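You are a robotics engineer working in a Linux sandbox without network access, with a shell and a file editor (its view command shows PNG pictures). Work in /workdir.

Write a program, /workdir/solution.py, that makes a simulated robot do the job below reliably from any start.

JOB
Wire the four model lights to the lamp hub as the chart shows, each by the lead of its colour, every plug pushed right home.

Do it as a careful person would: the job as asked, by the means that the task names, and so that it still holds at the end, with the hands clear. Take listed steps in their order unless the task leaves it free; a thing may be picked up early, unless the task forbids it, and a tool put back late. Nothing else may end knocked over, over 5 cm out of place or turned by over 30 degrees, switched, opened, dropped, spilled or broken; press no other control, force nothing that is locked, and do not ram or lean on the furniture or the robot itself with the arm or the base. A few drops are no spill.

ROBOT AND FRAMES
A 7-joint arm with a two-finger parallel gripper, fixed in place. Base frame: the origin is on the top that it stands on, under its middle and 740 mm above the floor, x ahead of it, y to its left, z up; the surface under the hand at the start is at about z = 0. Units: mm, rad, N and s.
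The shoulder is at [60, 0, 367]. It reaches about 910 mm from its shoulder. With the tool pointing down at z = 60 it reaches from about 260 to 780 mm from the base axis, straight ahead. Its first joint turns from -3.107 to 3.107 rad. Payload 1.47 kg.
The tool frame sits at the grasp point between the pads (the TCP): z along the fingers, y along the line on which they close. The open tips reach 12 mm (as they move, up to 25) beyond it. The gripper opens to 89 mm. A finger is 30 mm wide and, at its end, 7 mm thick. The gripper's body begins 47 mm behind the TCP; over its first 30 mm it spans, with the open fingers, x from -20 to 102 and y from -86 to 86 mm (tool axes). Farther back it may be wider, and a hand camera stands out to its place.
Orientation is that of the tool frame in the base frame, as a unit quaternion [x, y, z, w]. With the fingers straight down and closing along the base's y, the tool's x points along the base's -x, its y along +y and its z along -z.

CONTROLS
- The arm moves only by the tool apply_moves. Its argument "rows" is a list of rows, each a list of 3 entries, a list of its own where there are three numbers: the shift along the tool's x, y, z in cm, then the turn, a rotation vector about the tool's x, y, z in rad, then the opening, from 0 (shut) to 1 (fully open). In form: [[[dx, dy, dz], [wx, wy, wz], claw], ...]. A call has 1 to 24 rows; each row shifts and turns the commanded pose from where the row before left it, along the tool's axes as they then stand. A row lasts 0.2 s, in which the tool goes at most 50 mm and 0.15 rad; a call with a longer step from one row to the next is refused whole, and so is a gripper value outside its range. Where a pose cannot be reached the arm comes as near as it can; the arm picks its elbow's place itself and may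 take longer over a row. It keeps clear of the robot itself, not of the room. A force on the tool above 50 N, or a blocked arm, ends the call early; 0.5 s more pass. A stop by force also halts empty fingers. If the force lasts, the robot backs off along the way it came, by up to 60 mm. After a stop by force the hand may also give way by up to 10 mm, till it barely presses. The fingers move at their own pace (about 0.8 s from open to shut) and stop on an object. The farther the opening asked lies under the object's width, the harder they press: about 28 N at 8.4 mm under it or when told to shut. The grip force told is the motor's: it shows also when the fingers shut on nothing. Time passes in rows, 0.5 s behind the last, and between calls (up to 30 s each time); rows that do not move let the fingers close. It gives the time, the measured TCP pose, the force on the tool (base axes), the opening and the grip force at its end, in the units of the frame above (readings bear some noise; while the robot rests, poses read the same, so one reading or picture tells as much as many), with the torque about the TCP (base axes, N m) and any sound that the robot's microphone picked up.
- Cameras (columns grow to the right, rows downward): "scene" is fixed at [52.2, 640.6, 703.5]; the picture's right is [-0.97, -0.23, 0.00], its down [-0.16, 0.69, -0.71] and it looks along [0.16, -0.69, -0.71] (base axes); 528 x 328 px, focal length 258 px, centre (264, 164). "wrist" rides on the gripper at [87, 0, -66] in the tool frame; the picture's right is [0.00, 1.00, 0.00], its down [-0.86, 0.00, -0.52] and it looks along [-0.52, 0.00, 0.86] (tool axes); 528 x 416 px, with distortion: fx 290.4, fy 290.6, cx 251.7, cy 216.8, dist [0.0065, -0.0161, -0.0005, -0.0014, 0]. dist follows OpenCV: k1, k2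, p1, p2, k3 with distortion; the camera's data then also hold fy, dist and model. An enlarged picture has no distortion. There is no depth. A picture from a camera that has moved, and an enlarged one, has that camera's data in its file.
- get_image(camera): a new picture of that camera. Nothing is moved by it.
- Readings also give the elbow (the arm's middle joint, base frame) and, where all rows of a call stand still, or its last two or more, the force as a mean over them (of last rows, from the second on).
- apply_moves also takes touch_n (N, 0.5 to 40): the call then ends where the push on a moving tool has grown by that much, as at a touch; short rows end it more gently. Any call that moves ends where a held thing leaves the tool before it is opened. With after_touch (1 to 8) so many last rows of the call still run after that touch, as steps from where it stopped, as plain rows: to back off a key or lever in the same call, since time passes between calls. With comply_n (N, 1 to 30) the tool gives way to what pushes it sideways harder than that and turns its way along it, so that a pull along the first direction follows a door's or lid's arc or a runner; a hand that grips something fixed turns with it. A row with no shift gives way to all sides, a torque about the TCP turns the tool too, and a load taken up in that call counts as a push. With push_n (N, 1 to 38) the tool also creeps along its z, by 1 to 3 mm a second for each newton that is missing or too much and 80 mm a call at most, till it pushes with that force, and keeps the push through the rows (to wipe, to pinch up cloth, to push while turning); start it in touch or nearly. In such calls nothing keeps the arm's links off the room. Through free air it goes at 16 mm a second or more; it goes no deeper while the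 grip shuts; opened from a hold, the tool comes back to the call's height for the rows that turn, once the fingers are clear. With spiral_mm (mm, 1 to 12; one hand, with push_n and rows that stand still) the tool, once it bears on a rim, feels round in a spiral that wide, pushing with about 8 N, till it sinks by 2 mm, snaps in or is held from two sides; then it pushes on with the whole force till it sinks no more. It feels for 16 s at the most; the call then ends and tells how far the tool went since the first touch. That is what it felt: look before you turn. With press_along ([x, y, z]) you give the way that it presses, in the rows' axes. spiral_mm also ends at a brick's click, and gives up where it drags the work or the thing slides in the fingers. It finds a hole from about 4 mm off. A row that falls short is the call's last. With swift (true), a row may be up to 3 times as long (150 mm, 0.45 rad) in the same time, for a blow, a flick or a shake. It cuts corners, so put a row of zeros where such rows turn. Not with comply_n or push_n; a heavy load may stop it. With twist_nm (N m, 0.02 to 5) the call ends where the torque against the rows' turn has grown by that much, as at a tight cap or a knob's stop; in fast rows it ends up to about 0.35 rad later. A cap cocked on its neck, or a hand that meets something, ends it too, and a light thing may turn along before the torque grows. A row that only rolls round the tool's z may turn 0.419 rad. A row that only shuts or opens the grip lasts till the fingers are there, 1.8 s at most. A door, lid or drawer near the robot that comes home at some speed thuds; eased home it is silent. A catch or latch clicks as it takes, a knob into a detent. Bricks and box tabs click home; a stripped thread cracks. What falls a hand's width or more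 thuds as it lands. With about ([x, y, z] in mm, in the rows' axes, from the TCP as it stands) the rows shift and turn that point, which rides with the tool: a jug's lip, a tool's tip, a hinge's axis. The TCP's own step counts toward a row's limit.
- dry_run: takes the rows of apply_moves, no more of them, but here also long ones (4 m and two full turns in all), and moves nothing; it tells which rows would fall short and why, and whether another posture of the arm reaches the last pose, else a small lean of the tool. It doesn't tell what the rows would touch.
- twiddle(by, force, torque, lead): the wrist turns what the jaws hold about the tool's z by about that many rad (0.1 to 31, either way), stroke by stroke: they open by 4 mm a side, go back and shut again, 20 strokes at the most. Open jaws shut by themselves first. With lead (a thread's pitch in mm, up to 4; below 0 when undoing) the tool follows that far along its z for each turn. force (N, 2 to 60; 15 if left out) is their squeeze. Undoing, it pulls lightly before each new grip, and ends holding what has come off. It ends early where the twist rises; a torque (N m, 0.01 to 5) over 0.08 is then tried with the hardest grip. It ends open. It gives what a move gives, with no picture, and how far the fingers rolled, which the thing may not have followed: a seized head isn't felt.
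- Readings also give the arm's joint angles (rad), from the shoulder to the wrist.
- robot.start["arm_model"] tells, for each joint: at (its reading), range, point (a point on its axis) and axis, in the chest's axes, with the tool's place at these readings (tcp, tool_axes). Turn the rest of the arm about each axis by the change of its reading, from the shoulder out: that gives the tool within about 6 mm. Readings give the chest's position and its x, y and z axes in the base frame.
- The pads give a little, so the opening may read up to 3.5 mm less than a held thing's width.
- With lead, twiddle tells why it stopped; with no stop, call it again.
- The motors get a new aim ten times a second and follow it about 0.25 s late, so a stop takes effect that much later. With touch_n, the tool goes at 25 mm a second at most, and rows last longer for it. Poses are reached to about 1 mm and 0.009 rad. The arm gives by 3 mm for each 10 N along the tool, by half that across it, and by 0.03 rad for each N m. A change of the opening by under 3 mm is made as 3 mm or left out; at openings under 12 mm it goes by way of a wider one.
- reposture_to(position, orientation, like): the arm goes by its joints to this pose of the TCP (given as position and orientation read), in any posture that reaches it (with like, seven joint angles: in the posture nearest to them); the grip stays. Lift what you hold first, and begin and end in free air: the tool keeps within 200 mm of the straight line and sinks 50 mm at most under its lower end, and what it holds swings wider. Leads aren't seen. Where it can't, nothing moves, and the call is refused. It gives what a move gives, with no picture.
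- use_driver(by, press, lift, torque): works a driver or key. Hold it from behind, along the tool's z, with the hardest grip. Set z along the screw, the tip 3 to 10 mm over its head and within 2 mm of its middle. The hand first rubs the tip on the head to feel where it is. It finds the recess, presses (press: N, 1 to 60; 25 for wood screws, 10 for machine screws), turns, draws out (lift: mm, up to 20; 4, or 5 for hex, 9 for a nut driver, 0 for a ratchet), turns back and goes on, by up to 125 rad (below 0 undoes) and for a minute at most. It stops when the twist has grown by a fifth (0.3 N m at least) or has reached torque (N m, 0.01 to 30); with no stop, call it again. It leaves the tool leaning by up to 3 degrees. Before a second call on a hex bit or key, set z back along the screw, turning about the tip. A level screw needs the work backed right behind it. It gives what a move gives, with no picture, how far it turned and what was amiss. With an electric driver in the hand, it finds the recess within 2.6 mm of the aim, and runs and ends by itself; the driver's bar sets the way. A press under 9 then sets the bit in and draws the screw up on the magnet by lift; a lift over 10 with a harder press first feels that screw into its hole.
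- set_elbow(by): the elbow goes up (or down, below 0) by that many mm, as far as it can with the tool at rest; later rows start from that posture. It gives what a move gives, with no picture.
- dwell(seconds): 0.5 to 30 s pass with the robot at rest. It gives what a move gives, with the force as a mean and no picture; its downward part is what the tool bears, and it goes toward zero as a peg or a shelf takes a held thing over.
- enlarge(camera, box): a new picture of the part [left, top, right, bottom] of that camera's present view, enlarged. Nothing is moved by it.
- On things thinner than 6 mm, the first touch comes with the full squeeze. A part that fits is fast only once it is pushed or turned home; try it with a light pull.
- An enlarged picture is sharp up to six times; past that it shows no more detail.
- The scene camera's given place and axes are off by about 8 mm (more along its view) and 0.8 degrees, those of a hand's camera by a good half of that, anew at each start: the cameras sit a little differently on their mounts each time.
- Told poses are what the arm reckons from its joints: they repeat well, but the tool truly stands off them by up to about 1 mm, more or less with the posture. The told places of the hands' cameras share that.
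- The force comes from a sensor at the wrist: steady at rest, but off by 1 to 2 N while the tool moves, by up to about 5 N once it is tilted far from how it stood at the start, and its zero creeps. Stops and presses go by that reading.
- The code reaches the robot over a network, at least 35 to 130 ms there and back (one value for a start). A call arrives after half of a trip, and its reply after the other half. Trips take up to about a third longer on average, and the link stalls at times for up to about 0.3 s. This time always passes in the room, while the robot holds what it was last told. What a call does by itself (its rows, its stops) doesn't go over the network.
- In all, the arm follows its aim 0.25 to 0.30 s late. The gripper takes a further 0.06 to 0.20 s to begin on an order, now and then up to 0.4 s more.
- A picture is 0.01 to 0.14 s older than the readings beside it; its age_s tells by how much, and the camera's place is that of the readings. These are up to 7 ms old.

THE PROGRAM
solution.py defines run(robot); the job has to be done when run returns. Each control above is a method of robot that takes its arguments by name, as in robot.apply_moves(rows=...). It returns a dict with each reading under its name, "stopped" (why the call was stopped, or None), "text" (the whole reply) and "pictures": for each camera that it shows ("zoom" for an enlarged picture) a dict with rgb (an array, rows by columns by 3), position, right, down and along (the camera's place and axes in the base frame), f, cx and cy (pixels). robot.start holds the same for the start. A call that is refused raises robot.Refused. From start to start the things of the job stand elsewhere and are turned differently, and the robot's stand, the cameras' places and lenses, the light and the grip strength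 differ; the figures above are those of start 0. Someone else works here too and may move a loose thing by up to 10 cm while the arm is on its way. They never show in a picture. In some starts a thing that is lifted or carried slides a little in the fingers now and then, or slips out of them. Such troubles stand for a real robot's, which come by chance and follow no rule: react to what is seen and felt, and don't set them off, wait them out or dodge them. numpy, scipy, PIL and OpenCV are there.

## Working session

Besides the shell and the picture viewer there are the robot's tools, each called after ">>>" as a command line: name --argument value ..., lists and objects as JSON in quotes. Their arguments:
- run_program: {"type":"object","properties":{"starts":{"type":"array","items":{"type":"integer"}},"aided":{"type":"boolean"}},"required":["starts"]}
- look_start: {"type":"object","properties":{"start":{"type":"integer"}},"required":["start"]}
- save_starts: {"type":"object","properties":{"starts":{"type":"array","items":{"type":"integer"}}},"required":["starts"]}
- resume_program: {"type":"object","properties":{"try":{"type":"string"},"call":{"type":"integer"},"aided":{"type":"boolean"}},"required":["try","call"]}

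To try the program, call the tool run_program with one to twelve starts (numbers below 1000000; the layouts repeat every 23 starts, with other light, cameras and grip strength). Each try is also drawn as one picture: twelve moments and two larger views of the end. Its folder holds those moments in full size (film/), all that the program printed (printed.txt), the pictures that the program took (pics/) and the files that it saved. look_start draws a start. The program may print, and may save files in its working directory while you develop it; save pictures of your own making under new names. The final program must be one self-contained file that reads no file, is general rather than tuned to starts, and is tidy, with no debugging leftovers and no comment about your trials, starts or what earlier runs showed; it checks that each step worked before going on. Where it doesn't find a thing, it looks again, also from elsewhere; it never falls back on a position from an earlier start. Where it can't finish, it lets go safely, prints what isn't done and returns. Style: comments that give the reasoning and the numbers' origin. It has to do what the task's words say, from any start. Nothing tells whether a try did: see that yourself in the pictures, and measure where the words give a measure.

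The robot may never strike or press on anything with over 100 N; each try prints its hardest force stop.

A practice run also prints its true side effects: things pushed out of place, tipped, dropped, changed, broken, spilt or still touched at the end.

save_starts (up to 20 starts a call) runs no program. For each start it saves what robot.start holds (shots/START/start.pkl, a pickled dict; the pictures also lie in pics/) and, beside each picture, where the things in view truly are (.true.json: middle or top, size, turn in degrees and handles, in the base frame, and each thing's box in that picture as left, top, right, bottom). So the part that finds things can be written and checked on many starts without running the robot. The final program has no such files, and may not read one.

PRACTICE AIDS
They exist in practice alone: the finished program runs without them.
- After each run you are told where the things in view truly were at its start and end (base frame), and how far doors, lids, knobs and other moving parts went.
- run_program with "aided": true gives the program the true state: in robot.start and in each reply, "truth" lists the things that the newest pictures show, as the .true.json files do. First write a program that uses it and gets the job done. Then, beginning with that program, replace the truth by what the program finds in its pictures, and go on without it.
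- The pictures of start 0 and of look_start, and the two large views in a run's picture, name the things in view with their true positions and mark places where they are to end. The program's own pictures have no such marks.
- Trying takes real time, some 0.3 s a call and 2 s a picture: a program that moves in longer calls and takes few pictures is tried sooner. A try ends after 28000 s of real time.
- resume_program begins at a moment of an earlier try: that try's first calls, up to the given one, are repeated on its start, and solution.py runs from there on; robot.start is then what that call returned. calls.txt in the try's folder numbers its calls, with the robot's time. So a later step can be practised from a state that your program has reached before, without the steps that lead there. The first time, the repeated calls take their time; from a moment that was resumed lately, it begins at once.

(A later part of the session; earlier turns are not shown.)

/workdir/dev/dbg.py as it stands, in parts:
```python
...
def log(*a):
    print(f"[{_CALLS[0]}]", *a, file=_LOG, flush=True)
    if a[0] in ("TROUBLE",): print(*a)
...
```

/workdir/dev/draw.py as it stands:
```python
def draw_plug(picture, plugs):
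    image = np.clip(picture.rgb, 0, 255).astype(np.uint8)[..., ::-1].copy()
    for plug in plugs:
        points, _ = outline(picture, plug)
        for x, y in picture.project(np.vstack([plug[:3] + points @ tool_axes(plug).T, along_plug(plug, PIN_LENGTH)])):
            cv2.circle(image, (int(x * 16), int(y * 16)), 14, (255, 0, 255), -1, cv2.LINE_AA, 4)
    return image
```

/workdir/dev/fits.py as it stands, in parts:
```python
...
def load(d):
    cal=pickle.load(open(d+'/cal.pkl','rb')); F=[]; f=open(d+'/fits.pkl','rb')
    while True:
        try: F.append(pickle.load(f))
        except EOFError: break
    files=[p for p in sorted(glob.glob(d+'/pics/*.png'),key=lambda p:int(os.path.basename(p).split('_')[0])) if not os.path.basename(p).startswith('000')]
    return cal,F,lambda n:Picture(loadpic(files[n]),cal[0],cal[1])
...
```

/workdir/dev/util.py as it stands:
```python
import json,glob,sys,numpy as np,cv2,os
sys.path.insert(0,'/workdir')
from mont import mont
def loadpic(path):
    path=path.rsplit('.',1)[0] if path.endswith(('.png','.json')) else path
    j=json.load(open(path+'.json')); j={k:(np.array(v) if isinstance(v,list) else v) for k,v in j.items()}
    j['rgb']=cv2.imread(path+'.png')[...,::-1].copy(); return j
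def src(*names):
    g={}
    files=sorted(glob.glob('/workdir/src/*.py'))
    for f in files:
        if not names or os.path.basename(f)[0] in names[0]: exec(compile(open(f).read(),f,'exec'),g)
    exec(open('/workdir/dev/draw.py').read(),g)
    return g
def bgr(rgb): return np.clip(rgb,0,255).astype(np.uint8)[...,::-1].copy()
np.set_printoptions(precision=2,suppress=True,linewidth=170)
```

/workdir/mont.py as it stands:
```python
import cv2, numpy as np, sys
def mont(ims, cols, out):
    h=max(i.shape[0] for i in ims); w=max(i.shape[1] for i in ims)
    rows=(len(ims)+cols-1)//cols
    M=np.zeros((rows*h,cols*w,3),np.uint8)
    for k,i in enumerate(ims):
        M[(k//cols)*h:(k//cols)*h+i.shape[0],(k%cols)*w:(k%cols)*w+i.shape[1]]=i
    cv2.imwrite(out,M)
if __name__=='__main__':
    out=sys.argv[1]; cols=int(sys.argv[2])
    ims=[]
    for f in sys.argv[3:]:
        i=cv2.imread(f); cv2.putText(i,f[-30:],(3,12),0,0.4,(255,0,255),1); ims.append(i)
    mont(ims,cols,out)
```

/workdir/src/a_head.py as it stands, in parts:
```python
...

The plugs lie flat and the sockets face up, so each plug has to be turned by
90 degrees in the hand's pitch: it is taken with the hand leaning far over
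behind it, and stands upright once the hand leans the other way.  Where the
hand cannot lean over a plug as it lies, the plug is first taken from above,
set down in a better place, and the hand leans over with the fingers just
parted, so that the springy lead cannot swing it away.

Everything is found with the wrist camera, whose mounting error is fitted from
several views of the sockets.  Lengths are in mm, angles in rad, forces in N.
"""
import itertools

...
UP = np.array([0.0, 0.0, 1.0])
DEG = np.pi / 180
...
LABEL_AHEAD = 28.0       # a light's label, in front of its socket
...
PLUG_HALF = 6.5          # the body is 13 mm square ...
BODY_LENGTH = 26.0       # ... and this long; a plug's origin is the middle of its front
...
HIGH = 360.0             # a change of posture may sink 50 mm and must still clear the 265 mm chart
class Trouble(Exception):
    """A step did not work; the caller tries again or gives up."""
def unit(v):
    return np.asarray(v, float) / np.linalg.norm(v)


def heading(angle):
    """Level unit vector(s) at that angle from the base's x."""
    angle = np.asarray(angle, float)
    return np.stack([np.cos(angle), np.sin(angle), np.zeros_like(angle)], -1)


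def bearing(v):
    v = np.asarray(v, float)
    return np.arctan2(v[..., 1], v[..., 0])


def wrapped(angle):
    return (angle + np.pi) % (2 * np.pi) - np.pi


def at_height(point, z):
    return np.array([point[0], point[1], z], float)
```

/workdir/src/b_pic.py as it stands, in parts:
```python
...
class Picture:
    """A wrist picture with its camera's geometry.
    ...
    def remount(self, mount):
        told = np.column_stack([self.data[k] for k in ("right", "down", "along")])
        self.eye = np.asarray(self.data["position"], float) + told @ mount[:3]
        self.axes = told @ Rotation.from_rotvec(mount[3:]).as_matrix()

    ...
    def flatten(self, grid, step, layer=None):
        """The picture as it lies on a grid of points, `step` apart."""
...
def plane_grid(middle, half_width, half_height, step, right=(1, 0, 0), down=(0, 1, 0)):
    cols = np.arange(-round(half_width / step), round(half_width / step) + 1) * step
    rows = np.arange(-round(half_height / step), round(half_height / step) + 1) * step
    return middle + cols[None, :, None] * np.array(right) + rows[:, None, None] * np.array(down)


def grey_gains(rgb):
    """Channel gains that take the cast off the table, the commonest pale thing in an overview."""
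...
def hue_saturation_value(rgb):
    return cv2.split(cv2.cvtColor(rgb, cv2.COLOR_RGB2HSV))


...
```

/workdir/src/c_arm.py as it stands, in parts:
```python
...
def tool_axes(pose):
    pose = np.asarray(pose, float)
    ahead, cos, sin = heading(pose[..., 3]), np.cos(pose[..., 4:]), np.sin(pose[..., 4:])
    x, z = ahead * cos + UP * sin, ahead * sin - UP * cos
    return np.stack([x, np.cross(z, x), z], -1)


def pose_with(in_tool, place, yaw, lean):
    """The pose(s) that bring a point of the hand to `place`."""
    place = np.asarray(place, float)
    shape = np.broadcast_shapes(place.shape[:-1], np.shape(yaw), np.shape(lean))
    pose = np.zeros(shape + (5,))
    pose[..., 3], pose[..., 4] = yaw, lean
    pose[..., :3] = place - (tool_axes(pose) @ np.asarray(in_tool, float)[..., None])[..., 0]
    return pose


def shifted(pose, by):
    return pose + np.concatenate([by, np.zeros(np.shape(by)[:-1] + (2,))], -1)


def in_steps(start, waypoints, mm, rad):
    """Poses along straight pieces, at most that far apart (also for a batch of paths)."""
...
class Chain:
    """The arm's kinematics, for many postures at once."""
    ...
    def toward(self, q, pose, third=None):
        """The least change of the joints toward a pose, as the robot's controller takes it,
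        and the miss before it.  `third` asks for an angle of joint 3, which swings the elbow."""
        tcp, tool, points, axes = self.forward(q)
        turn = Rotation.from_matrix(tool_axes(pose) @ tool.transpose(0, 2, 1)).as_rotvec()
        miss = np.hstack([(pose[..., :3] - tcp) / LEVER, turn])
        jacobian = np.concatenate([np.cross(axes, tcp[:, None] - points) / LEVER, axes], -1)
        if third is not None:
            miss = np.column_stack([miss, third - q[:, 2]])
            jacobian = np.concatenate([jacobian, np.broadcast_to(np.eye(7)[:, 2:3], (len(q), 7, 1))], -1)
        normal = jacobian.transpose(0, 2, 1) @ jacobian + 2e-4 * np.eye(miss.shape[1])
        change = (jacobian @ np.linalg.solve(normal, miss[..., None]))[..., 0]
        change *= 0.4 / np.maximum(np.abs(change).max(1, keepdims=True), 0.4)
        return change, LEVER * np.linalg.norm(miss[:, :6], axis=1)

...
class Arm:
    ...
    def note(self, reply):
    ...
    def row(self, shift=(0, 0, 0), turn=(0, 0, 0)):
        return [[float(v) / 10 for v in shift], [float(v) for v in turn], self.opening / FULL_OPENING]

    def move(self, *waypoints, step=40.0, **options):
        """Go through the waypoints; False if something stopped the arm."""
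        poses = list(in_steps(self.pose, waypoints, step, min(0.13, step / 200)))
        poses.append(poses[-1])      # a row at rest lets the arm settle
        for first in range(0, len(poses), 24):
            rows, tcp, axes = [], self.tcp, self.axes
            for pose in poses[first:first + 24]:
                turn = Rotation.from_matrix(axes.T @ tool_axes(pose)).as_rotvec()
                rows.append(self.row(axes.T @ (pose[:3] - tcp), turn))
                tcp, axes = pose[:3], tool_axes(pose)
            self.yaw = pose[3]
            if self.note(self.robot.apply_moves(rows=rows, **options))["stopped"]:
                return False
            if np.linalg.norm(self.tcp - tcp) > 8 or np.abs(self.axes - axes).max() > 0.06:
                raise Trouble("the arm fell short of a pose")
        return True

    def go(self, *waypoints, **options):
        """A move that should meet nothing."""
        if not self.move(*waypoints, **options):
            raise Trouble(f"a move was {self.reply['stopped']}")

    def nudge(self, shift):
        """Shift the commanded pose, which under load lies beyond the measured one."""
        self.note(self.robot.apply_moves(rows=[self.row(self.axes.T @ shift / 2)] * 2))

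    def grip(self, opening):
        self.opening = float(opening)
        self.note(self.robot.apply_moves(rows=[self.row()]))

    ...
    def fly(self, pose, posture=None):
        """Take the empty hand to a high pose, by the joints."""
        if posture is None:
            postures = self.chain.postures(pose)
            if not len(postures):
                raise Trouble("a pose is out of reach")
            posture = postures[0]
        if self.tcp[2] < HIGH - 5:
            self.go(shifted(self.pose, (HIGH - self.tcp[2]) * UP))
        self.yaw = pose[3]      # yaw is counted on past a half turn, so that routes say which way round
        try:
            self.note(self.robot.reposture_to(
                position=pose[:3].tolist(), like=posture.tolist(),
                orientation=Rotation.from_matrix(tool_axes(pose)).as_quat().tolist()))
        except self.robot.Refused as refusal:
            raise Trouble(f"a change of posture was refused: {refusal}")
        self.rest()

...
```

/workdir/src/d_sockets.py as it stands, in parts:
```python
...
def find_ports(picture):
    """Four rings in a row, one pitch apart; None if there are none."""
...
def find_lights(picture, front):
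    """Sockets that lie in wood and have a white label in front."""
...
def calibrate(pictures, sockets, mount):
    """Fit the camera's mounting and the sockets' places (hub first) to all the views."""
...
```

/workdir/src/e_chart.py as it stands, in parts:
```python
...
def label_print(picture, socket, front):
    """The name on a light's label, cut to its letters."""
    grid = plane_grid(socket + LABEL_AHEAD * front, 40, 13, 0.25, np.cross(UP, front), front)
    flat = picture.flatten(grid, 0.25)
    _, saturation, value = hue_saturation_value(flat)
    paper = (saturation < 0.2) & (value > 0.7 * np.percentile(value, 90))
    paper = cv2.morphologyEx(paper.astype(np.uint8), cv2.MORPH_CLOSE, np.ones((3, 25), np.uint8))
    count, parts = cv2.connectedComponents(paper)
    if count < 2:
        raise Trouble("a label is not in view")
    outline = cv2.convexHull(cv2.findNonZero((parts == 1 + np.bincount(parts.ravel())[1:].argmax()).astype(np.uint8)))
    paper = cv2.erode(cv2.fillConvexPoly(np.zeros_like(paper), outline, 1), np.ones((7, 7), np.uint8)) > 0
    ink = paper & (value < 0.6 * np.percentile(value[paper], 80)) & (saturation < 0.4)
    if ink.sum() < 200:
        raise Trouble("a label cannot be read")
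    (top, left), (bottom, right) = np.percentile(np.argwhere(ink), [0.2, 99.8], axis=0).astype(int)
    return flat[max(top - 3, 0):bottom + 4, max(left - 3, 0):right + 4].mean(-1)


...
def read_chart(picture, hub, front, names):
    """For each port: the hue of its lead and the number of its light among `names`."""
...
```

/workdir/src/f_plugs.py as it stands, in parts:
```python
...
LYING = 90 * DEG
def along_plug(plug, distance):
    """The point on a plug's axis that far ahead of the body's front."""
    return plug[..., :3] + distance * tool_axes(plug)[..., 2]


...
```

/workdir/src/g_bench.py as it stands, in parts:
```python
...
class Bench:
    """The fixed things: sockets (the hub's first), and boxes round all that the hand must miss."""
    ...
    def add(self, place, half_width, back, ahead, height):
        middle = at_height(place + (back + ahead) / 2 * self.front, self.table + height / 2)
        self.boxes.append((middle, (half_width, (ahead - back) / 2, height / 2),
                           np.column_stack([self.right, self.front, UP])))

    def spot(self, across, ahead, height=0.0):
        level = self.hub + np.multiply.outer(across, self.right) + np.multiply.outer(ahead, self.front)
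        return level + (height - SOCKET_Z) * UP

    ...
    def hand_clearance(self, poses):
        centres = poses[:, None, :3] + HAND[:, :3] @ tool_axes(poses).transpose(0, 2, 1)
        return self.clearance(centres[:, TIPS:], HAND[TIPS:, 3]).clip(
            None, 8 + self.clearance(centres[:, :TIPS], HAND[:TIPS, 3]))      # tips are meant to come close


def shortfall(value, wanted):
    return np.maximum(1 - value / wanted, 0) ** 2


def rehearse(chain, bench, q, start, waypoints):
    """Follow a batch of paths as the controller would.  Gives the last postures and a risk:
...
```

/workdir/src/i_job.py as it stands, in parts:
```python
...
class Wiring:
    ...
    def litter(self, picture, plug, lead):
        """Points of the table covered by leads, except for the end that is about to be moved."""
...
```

View /workdir/runs/016_start2/film.png

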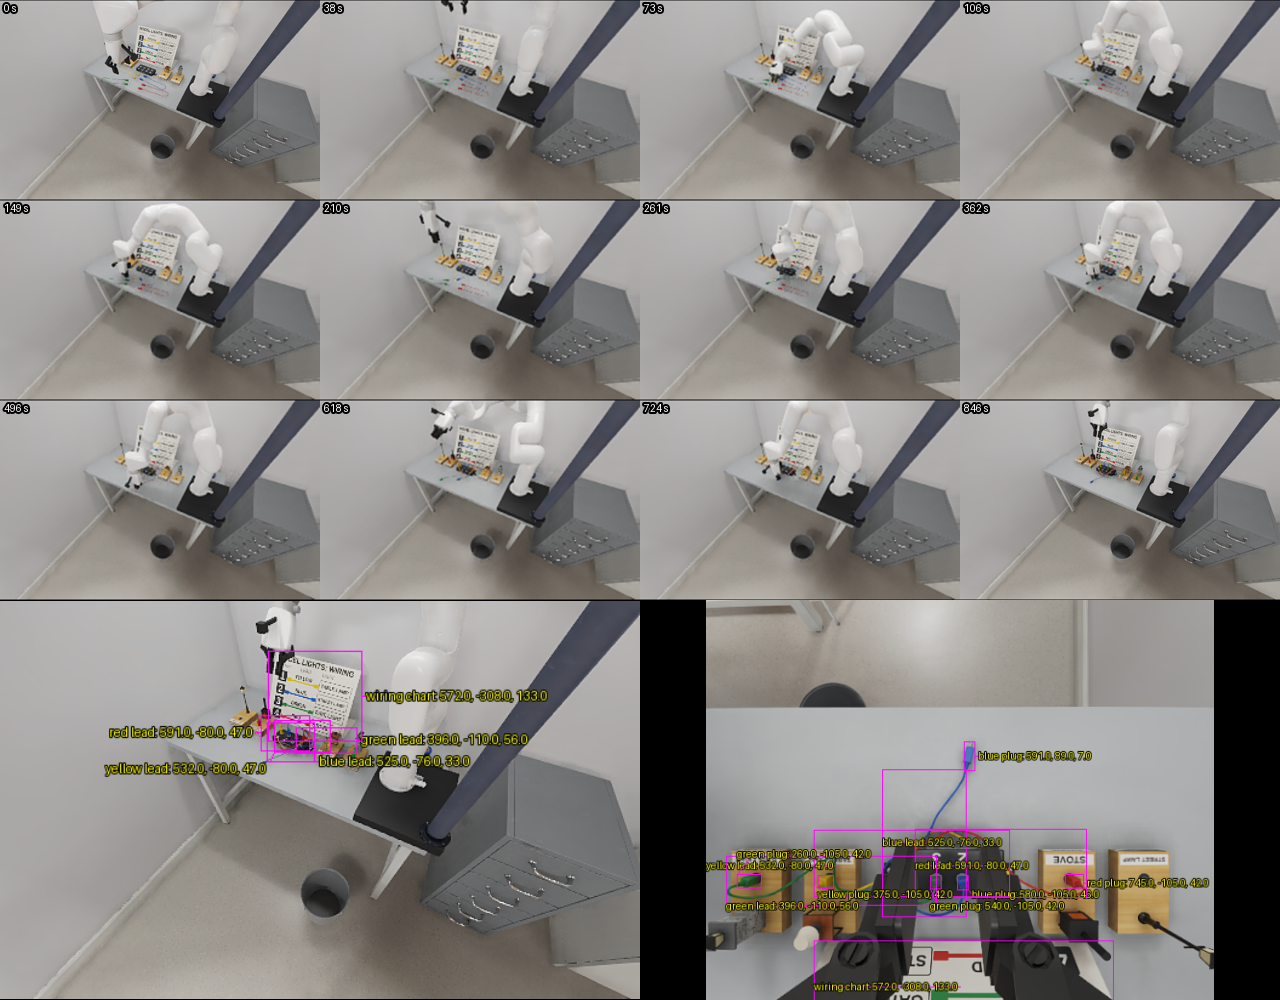

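```bash
cd /workdir && python3 mont.py v/a.png 3 runs/016_start0/pics/{009,010,012,013,038}_zoom.png runs/016_start0/pics/034_wrist.png; cat runs/016_start0/printed.txt | tail -5
```

```text
    hues, lights = read_chart(arm.look(bench.spot(np.array([-330, 330]), -160, 130)), bench.hub, bench.front, names)
                   ~~~~~~~~~~^^^^^^^^^^^^^^^^^^^^^^^^^^^^^^^^^^^^^^^^^^^^^^^^^^^^^^^^^^^^^^^^^^^^^^^^^^^^^^^^^^^^^^^
  File "solution.py", line 537, in read_chart
    raise Trouble("the chart's names do not match the labels")
<run_path>.Trouble: the chart's names do not match the labels
```

View /workdir/v/a.png

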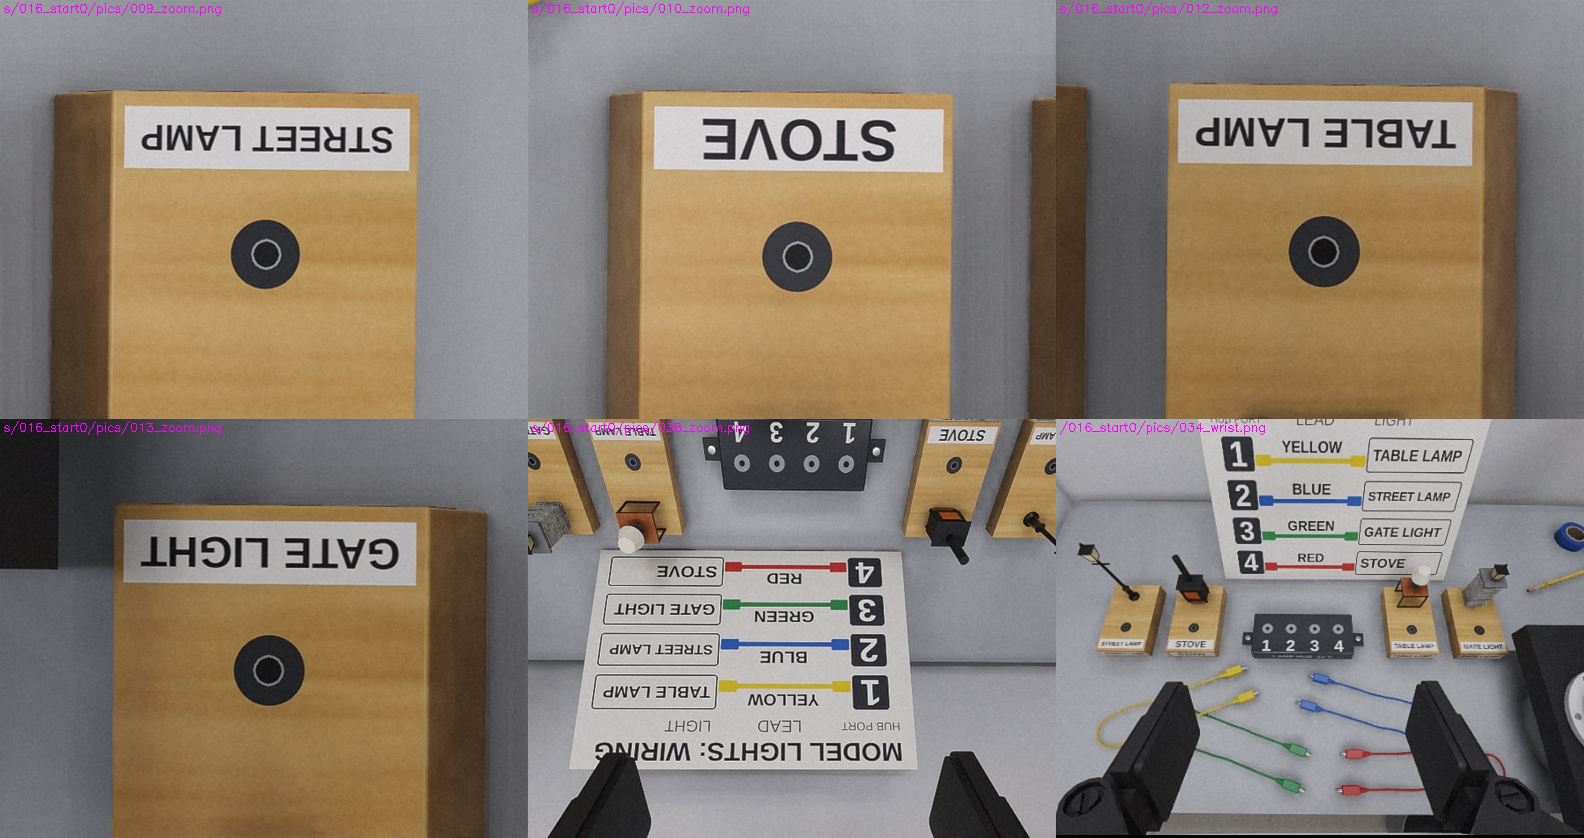

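```bash
cd /workdir && cat > dev/t13.py <<'EOF'
from util import *
import pickle
globals().update(src('abcdefg'))
ims=[]
for d in sys.argv[1:]:
    files=sorted(glob.glob(f'runs/{d}/pics/*.png'))[2:]
    D=[loadpic(f) for f in files[:14]]; kinds=['zoom' in f for f in files[:14]]
    gains=grey_gains(D[0]['rgb']); z=kinds.index(True)
    P=[Picture(x,np.zeros(6),gains) for x in D]
    ports=find_ports(P[z-1]); front=heading(bearing(P[z-1].axes[:,1]*-1)); right=np.cross(UP,front)
    lights=find_lights(P[z-1],front); sockets=np.array([*sorted(ports,key=right.dot),*sorted(lights,key=right.dot)])
    c=z+4+kinds[z+4:].index(True)
    mount,sockets=calibrate(P[z-1:c],sockets,np.zeros(6)); front=heading(bearing(sockets[3]-sockets[0])-np.pi/2)
    names=[label_print(p,s,front) for p,s in zip(P[z:z+4],sockets[4:])]
    ims+=[cv2.cvtColor(np.clip(n,0,255).astype(np.uint8),cv2.COLOR_GRAY2BGR) for n in names]
    P[c].remount(mount)
    try: print(d,read_chart(P[c],sockets[:4].mean(0),front,names))
    except Trouble as t: print(d,t)
mont(ims,4,'v/a.png')
EOF
python3 dev/t13.py 016_start0 016_start2 016_start3 016_start4 014_start0 015_start0
```

```text
016_start0 the chart's names do not match the labels
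016_start2 ([np.float32(51.611675), np.float32(-139.6634), np.float32(132.47246), np.float32(3.117117)], array([2, 0, 3, 1]))
016_start3 ([np.float32(49.94591), np.float32(-138.98267), np.float32(130.38943), np.float32(4.038995)], array([2, 0, 3, 1]))
016_start4 ([np.float32(51.83443), np.float32(-140.89624), np.float32(133.99904), np.float32(3.4525464)], array([2, 0, 3, 1]))
014_start0 ([np.float32(51.193695), np.float32(-139.06828), np.float32(134.9416), np.float32(2.4263391)], array([2, 0, 3, 1]))Traceback (most recent call last):
  File "/workdir/dev/t13.py", line 11, in <module>
    lights=find_lights(P[z-1],front); sockets=np.array([*sorted(ports,key=right.dot),*sorted(lights,key=right.dot)])
                                                         ~~~~~~^^^^^^^^^^^^^^^^^^^^^
TypeError: 'NoneType' object is not iterable
```

```bash
cd /workdir && python3 dev/t13.py 016_start0 016_start2 016_start3 016_start4 014_start0 >/dev/null && echo ok
```

```text
ok
```

View /workdir/v/a.png

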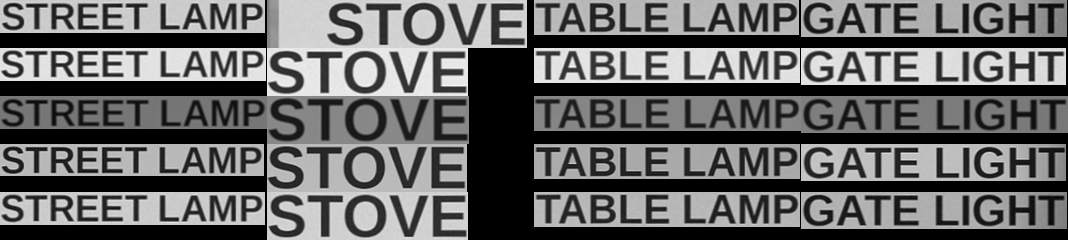

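```bash
cd /workdir && cp -r src dev/src_v1 && python3 - <<'EOF'
import re
def sub(path, old, new):
    s=open(path).read(); assert s.count(old)==1,(path,old,s.count(old)); open(path,'w').write(s.replace(old,new))
s=open('src/e_chart.py').read()
a=s.index('    grid = plane_grid(socket + LABEL_AHEAD'); b=s.index('    if ink.sum() < 200')
s=s[:a]+'''    flat = picture.flatten(plane_grid(socket + LABEL_AHEAD * front, 36.5, 8, 0.25, np.cross(UP, front), front), 0.25)
    _, saturation, value = hue_saturation_value(flat)
    ink = (value < 0.5 * np.percentile(value, 80)) & (saturation < 0.4)
'''+s[b:]
open('src/e_chart.py','w').write(s)

s=open('src/a_head.py').read()
a=s.index('The plugs lie flat'); b=s.index('Everything is found')
s=s[:a]+'''The plugs lie flat and the sockets face up, so each plug has to be turned by
90 degrees in the hand's pitch: it is taken with the hand leaning far over
behind it, and stands upright once the hand leans the other way.  A plug that
the hand cannot lean over is first moved to a better place, gripped from above.

'''+s[b:]
open('src/a_head.py','w').write(s)

s=open('src/c_arm.py').read()
a=s.index('    def move(self'); b=s.index('    def go(self')
s=s[:a]+'''    def rows(self, poses):
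        rows, tcp, axes = [], self.tcp, self.axes
        for pose in poses:
            rows.append(self.row(axes.T @ (pose[:3] - tcp), rotation_vector(axes.T @ tool_axes(pose))))
            tcp, axes = pose[:3], tool_axes(pose)
        return rows

    def can_follow(self, waypoints):
        """Ask the robot, which also keeps clear of its own body, whether a path is in reach."""
        try:
            rows = self.rows(in_steps(self.pose, waypoints, 150, 0.6))
            return "would fall short" not in self.robot.dry_run(rows=rows)["text"]
        except self.robot.Refused:
            return False

    def move(self, *waypoints, step=40.0, **options):
        """Go through the waypoints; False if something stopped the arm."""
        poses = list(in_steps(self.pose, waypoints, step, min(0.13, step / 200)))
        poses.append(poses[-1])      # a row at rest lets the arm settle
        for first in range(0, len(poses), 24):
            part = poses[first:first + 24]
            rows, self.yaw = self.rows(part), part[-1][3]
            if self.note(self.robot.apply_moves(rows=rows, **options))["stopped"]:
                return False
            if np.linalg.norm(self.tcp - part[-1][:3]) > 8 or np.abs(self.axes - tool_axes(part[-1])).max() > 0.06:
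                raise Trouble("the arm fell short of a pose")
        return True

'''+s[b:]
a=s.index('    def nudge(self'); b=s.index('    def grip(self')
s=s[:a]+'''    def nudge(self, shift, turn=np.zeros(3)):
        """Shift and turn the commanded pose, which under load lies beyond the measured one."""
        self.note(self.robot.apply_moves(rows=[self.row(self.axes.T @ shift / 2, self.axes.T @ turn / 2)] * 2))

'''+s[b:]
s=s.replace('''def pose_with(in_tool''','''def rotation_vector(matrix):
    return Rotation.from_matrix(matrix).as_rotvec()


def pose_with(in_tool''')
s=s.replace("turn = Rotation.from_matrix(tool_axes(pose) @ tool.transpose(0, 2, 1)).as_rotvec()","turn = rotation_vector(tool_axes(pose) @ tool.transpose(0, 2, 1))")
s=s.replace('''        if self.tcp[2] < HIGH - 5:
            self.go(shifted(self.pose, (HIGH - self.tcp[2]) * UP))
''','''        if self.tcp[2] < HIGH - 5:
            with contextlib.suppress(Trouble):      # as high as the arm gets in this posture
                self.go(shifted(self.pose, (HIGH - self.tcp[2]) * UP))
''')
open('src/c_arm.py','w').write(s)
sub('src/a_head.py','import itertools','import contextlib\nimport itertools')
EOF
cat > src/h_plan.py <<'EOF'
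# --------------------------------------------------------------------------
# Routes.  The ways take one pose or a batch of them.
# --------------------------------------------------------------------------

# The hand's leans over a lying plug, with their costs.  More lean puts more of the pads on the
# plug; at 67 degrees the hand's body meets the table, and under 45 the camera meets it at the socket.
LEANS = {60 * DEG: 0.0, 52 * DEG: 0.8, 45 * DEG: 2.0}
TIP_MIDDLE = np.array([0.0, 0, 25])      # the end of the nearly shut fingers, in the tool's axes
HEEL = np.array([-15.0, 0, 25])          # its corner that is lowest over a lying plug
TOE = np.array([15.0, 0, 25])            # its corner that is lowest at the socket
TOE_CLEAR = 4.0                          # above the socket, when the plug is home
CARRY = 95.0                             # of a plug's front above the sockets: clear of seated plugs
UNSAFE = 100.0                           # the cost of a route that touches something or is out of reach


def from_above(plug, back=BODY_LENGTH / 2):
    """The hand across a plug, that far behind its front.  The tips end 2 mm below its axis,
    which keeps them above any cord that lies beside it."""
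    return pose_with(TIP_MIDDLE - [0, 0, 2], along_plug(plug, -back), plug[..., 3], plug[..., 4] - LYING)


def leaning_over(plug, lean, clear=1.0):
    """The hand leaning back over a lying plug, with its heel that far above the table."""
    back = TOE_CLEAR + (TOE - HEEL)[0] * np.cos(lean)
    return pose_with(HEEL, along_plug(plug, -back) + (clear - PLUG_HALF) * UP, plug[..., 3], lean)


def high_over(plug):
    return np.array([*from_above(plug)[:2], HIGH, plug[3], 0])


def hold_of(hand, plug):
    """How a plug sits in the hand: its front in the tool's axes, and its lean less the hand's."""
    return tool_axes(hand).T @ (plug[:3] - hand[:3]), plug[4] - hand[4]


def well_held(hold):
    """Whether a plug so held lies between the pads and can go home before the fingers meet the socket."""
    point, lean = hold
    toe, heel = (np.array([TOE, HEEL]) - point) @ tool_axes([0, 0, 0, 0, -lean])[2]
    return toe > 1.5 and heel < BODY_LENGTH + 2 and 20 * DEG < lean < 50 * DEG


def way_to_take(plug, lean):
    """Two places to look at a plug from, and the grip."""
    return [shifted(from_above(plug), 140 * UP), leaning_over(plug, lean, 42), leaning_over(plug, lean)]


def way_to_move(grasp, down):
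    """From one place on the table to another; coming down forward lays the cord straight behind."""
    return [shifted(grasp, 60 * UP), shifted(down, 60 * UP - 30 * heading(down[..., 3])), shifted(down, 5 * UP)]


def way_to_socket(bench, hand, hold, socket, yaw):
    """From leaning over a plug to holding it upright above a socket, coming from the front."""
    point, lean = hold
    start = hand[..., :3] + tool_axes(hand) @ point
    risen = start + (socket[2] + CARRY - start[..., 2:]) * UP
    above = socket + CARRY * UP
    before = above + 60 * unit(bench.front + unit(at_height(bench.hub - socket + 200 * bench.front, 0)))
    return [shifted(hand, 40 * UP), pose_with(point, risen, hand[..., 3], 10 * DEG),
            pose_with(point, (risen + before) / 2, yaw, 0), pose_with(point, before, yaw, -lean),
            pose_with(point, above, yaw, -lean), pose_with(point, socket, yaw, -lean)]


def risk_cost(risk):
    return 4 * risk + UNSAFE * (risk > 1)


def turns(starts, ends):
    """All ways of turning from each start to each end, short of 250 degrees: which start, which end, how far."""
    short = wrapped(ends - np.reshape(starts, (-1, 1)))
    turn = np.stack([short, short - 2 * np.pi * np.sign(short)], -1)
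    rows, cols, _ = np.nonzero(np.abs(turn) < 250 * DEG)
    return rows, cols, turn[np.abs(turn) < 250 * DEG]


def plan_insertion(chain, bench, q, hand, hold, socket):
    """The ways on to a socket from some postures at one pose, the best first: cost, which posture, last yaw."""
    point, lean = hold
    yaws = bearing(bench.front) + np.arange(-90, 91, 10) * DEG
    room = bench.hand_clearance(pose_with(point, socket, yaws, -lean))
    rows, _, turn = turns(np.full(len(q), hand[3]), yaws[room > min(6, room.max() - 4)])
    yaw = hand[3] + turn
    _, risk = rehearse(chain, bench, q[rows], hand, way_to_socket(bench, hand, hold, socket, yaw))
    # Leaning to the front keeps the fingers out of the way of the neighbouring ports' cords.
    cost = risk_cost(risk) + 0.3 * np.abs(turn) + 0.6 * wrapped(yaw - bearing(bench.front)) ** 2
    order = np.argsort(cost)
    return cost[order], rows[order], yaw[order]


def plan_taking(chain, bench, plug, socket):
    """The best way to take a lying plug for a socket: cost, the posture high over it, and the lean."""
    best = (UNSAFE, None, None)
    postures = chain.postures(high_over(plug))
    for lean, extra in LEANS.items():
        if len(postures) and extra < best[0]:
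            way = way_to_take(plug, lean)
            q, risk = rehearse(chain, bench, postures, high_over(plug), way)
            if risk.min() <= 1:
                cost, rows, _ = plan_insertion(chain, bench, q, way[-1], hold_of(way[-1], plug), socket)
                cost += extra + (risk_cost(risk) + 0.3 * np.abs(postures[:, 2]))[rows]
                if cost.min() < best[0]:
                    best = (cost.min(), postures[rows[cost.argmin()]], lean)
    return best


def open_places(bench, litter, plug, tether):
    """Poses in front of the row in which a plug could be set down, with their costs: a few for each yaw.
    `litter` holds the points of the table where something lies, `tether` is the lead's seated end."""
    across, ahead, yaw = (a.ravel() for a in np.meshgrid(
        np.arange(-260, 261, 20), np.arange(85, 206, 15), bearing(bench.front) + np.arange(18) * 20 * DEG))
    places = np.column_stack([bench.spot(across, ahead, PLUG_HALF), yaw, np.full(len(yaw), LYING)])
    tree = cKDTree(litter[:, :2])
    gap = np.min([tree.query(along_plug(places, d)[:, :2])[0] for d in (5, -15, -35)], 0)
    cost = 6 * shortfall(gap, 36) + np.linalg.norm(places[:, :3] - plug[:3], axis=1) / 300
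    cost += 4 * shortfall(bench.hand_clearance(leaning_over(places, 52 * DEG)), 25)
    if tether is not None:
        # The cord springs back unless it runs straight on into the plug; with the loop at its seated
        # end, a lead of 440 mm rests at about 200 mm.
        away = places[:, :3] - tether
        cost += 2 * wrapped(bearing(away) - yaw) ** 2 + ((np.linalg.norm(away, axis=1) - 190) / 40) ** 2
    chosen = []
    for value in np.unique(yaw):
        left = np.flatnonzero(yaw == value)
        for _ in range(4):
            chosen.append(left[cost[left].argmin()])
            left = left[np.linalg.norm(places[left, :2] - places[chosen[-1], :2], axis=1) > 55]
    return places[chosen], cost[chosen]


def plan_moving(chain, bench, plug, litter, socket, tether):
    """The posture high over a plug that lies badly, and a pose in which it could be taken for the socket."""
    postures = chain.postures(high_over(plug))
    if not len(postures):
        raise Trouble("a plug is out of reach")
    grasp = from_above(plug)
    low, risk = rehearse(chain, bench, postures, high_over(plug), [grasp])
    places, costs = open_places(bench, litter, plug, tether)
    rows, cols, turn = turns(np.full(len(postures), plug[3]), places[:, 3])
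    goals = np.column_stack([places[cols, :3], plug[3] + turn, places[cols, 4]])
    _, more = rehearse(chain, bench, low[rows], grasp, way_to_move(grasp, from_above(goals)))
    cost = costs[cols] + 0.25 * turn ** 2 + risk_cost(np.maximum(risk[rows], more)) + 0.3 * np.abs(postures[rows, 2])
    best, tried = (UNSAFE, None), set()
    for n in np.argsort(cost):
        if cols[n] not in tried and len(tried) < 12 and cost[n] < best[0] - 1:
            tried.add(cols[n])
            best = min(best, (cost[n] + plan_taking(chain, bench, goals[n], socket)[0], n), key=lambda b: b[0])
    if best[1] is None:
        raise Trouble("no safe way to move a plug was found")
    log("moving", round(best[0], 2), len(tried), goals[best[1], :2].round(), np.degrees([plug[3], goals[best[1], 3]]).round())
    return postures[rows[best[1]]], goals[best[1]]


EOF
cat > dev/t14.py <<'EOF'
from util import *
import pickle,time
G=src('abcdefgh'); G['log']=print; globals().update(G)
ch=Chain(pickle.load(open('shots/0/start.pkl','rb')))
def bench(x,y,f):
    front=heading(f*DEG); right=np.cross(UP,front)
    return Bench(np.array([[x,y,28]+right*a for a in (-60,-20,20,60,-300,-185,185,300)]),front)
from multiprocessing import Pool
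def line(a):
    L,n,u,v=a; b=bench(*L); s=''
    if n>3:
        for k in range(4): b.add(b.sockets[k],8,-8,8,65)
    for y in range(-180,180,20):
        c,q,lean=plan_taking(ch,b,np.r_[b.spot(u,v,6.5),bearing(b.front)+y*DEG,LYING],b.sockets[n])
        s+='.' if c>=100 else {60:'6',52:'5',45:'4'}[round(lean/DEG)]
    return s
if __name__=='__main__':
  with Pool(os.cpu_count()) as P:
    for L in ((460,-105,90),(560,-55,90),(472,319,135)):
      for n in (1,4,7):
        print(L,n)
        for v in (90,150,210): print(v,' '.join(P.map(line,[(L,n,u,v) for u in (-150,-50,50,150)])),flush=True)
EOF
nproc; time OMP_NUM_THREADS=1 python3 dev/t14.py; python3 dev/t13.py 016_start0 016_start3
```

```text
2
(460, -105, 90) 1
90 66665554........46 6655544..4....5566 665......4..4..666 6..........4...666
150 666666555........5 66655455554.65.566 666.....455566.666 66........546...66
210 666666656444.....4 66656555564665.556 6665...5466666.666 656......456666666
(460, -105, 90) 4
90 6666554.........46 665554.........566 665............666 6..............666
150 666666555........5 666554554.4.55.566 666.....4.4566.666 66........556...66
210 666666656444.....4 66656555554665.556 6665...5456666.666 656......456666666
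(460, -105, 90) 7
90 6666554.........45 665554........5566 664............566 ..................
150 666565555........5 666554554.4.55.566 665.....4.4554.556 ..................
210 666656556444.....4 66656555554555.556 6665...5456665.656 6.................
(560, -55, 90) 1
90 46665544.......... 6666554..4.......5 666555...4..45.566 666........456.666
150 .66666555......... 66666655554......4 6665655.455565.556 6665......5566.666
210 .666666564........ 666666656644...... 666656654666654456 66665...4466666.66
(560, -55, 90) 4
90 4666554........... 666655...........5 666555.......4...6 666.........46...6
150 .66666555......... 666666554.4......4 6665655.4.4565...6 6665......5566...6
210 .666666564........ 666666656544...... 666656654566654..6 66665...4466666..6
(560, -55, 90) 7
90 4666554........... 666655...........5 666555.......4.566 665.........46.666
150 .66666555......... 666666554.4......4 6665655.4.4565.556 6665......5566.666
210 .666666564........ 666666656544...... 666656654566654456 66665...4466666.66
(472, 319, 135) 1
90 46665544.......... 6666554..4.......5 666445...4..44.566 666........456.666
150 .66666555......... 66666655554......4 6665445.455554.456 6665......5566.666
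210 ..6666656......... 566666656644...... 666644454666544446 66654..44466666.66
(472, 319, 135) 4
90 ..6666............ 666654...........4 666445.......4...4 666.........46..54
150 .................. 666666554.4......4 6665445.4.4554...4 6665......5566...4
210 .................. 566666656544...... 666644454566544..4 66654..44466666..4
(472, 319, 135) 7
90 4666554........... 666655...........5 666445.......4.566 666.........46.666
150 .66666555......... 666666554.4......4 6665445.4.4554.456 6665......5566.666
210 ..6666656......... 566666656544...... 666644454566544446 66654..44466666.66
016_start0 ([np.float32(51.180275), np.float32(-139.23125), np.float32(134.97824), np.float32(2.4485972)], array([2, 0, 3, 1]))
016_start3 ([np.float32(49.94591), np.float32(-138.98267), np.float32(130.38943), np.float32(4.038995)], array([2, 0, 3, 1]))
real	3m55.594s
user	7m27.293s
sys	0m0.149s
```

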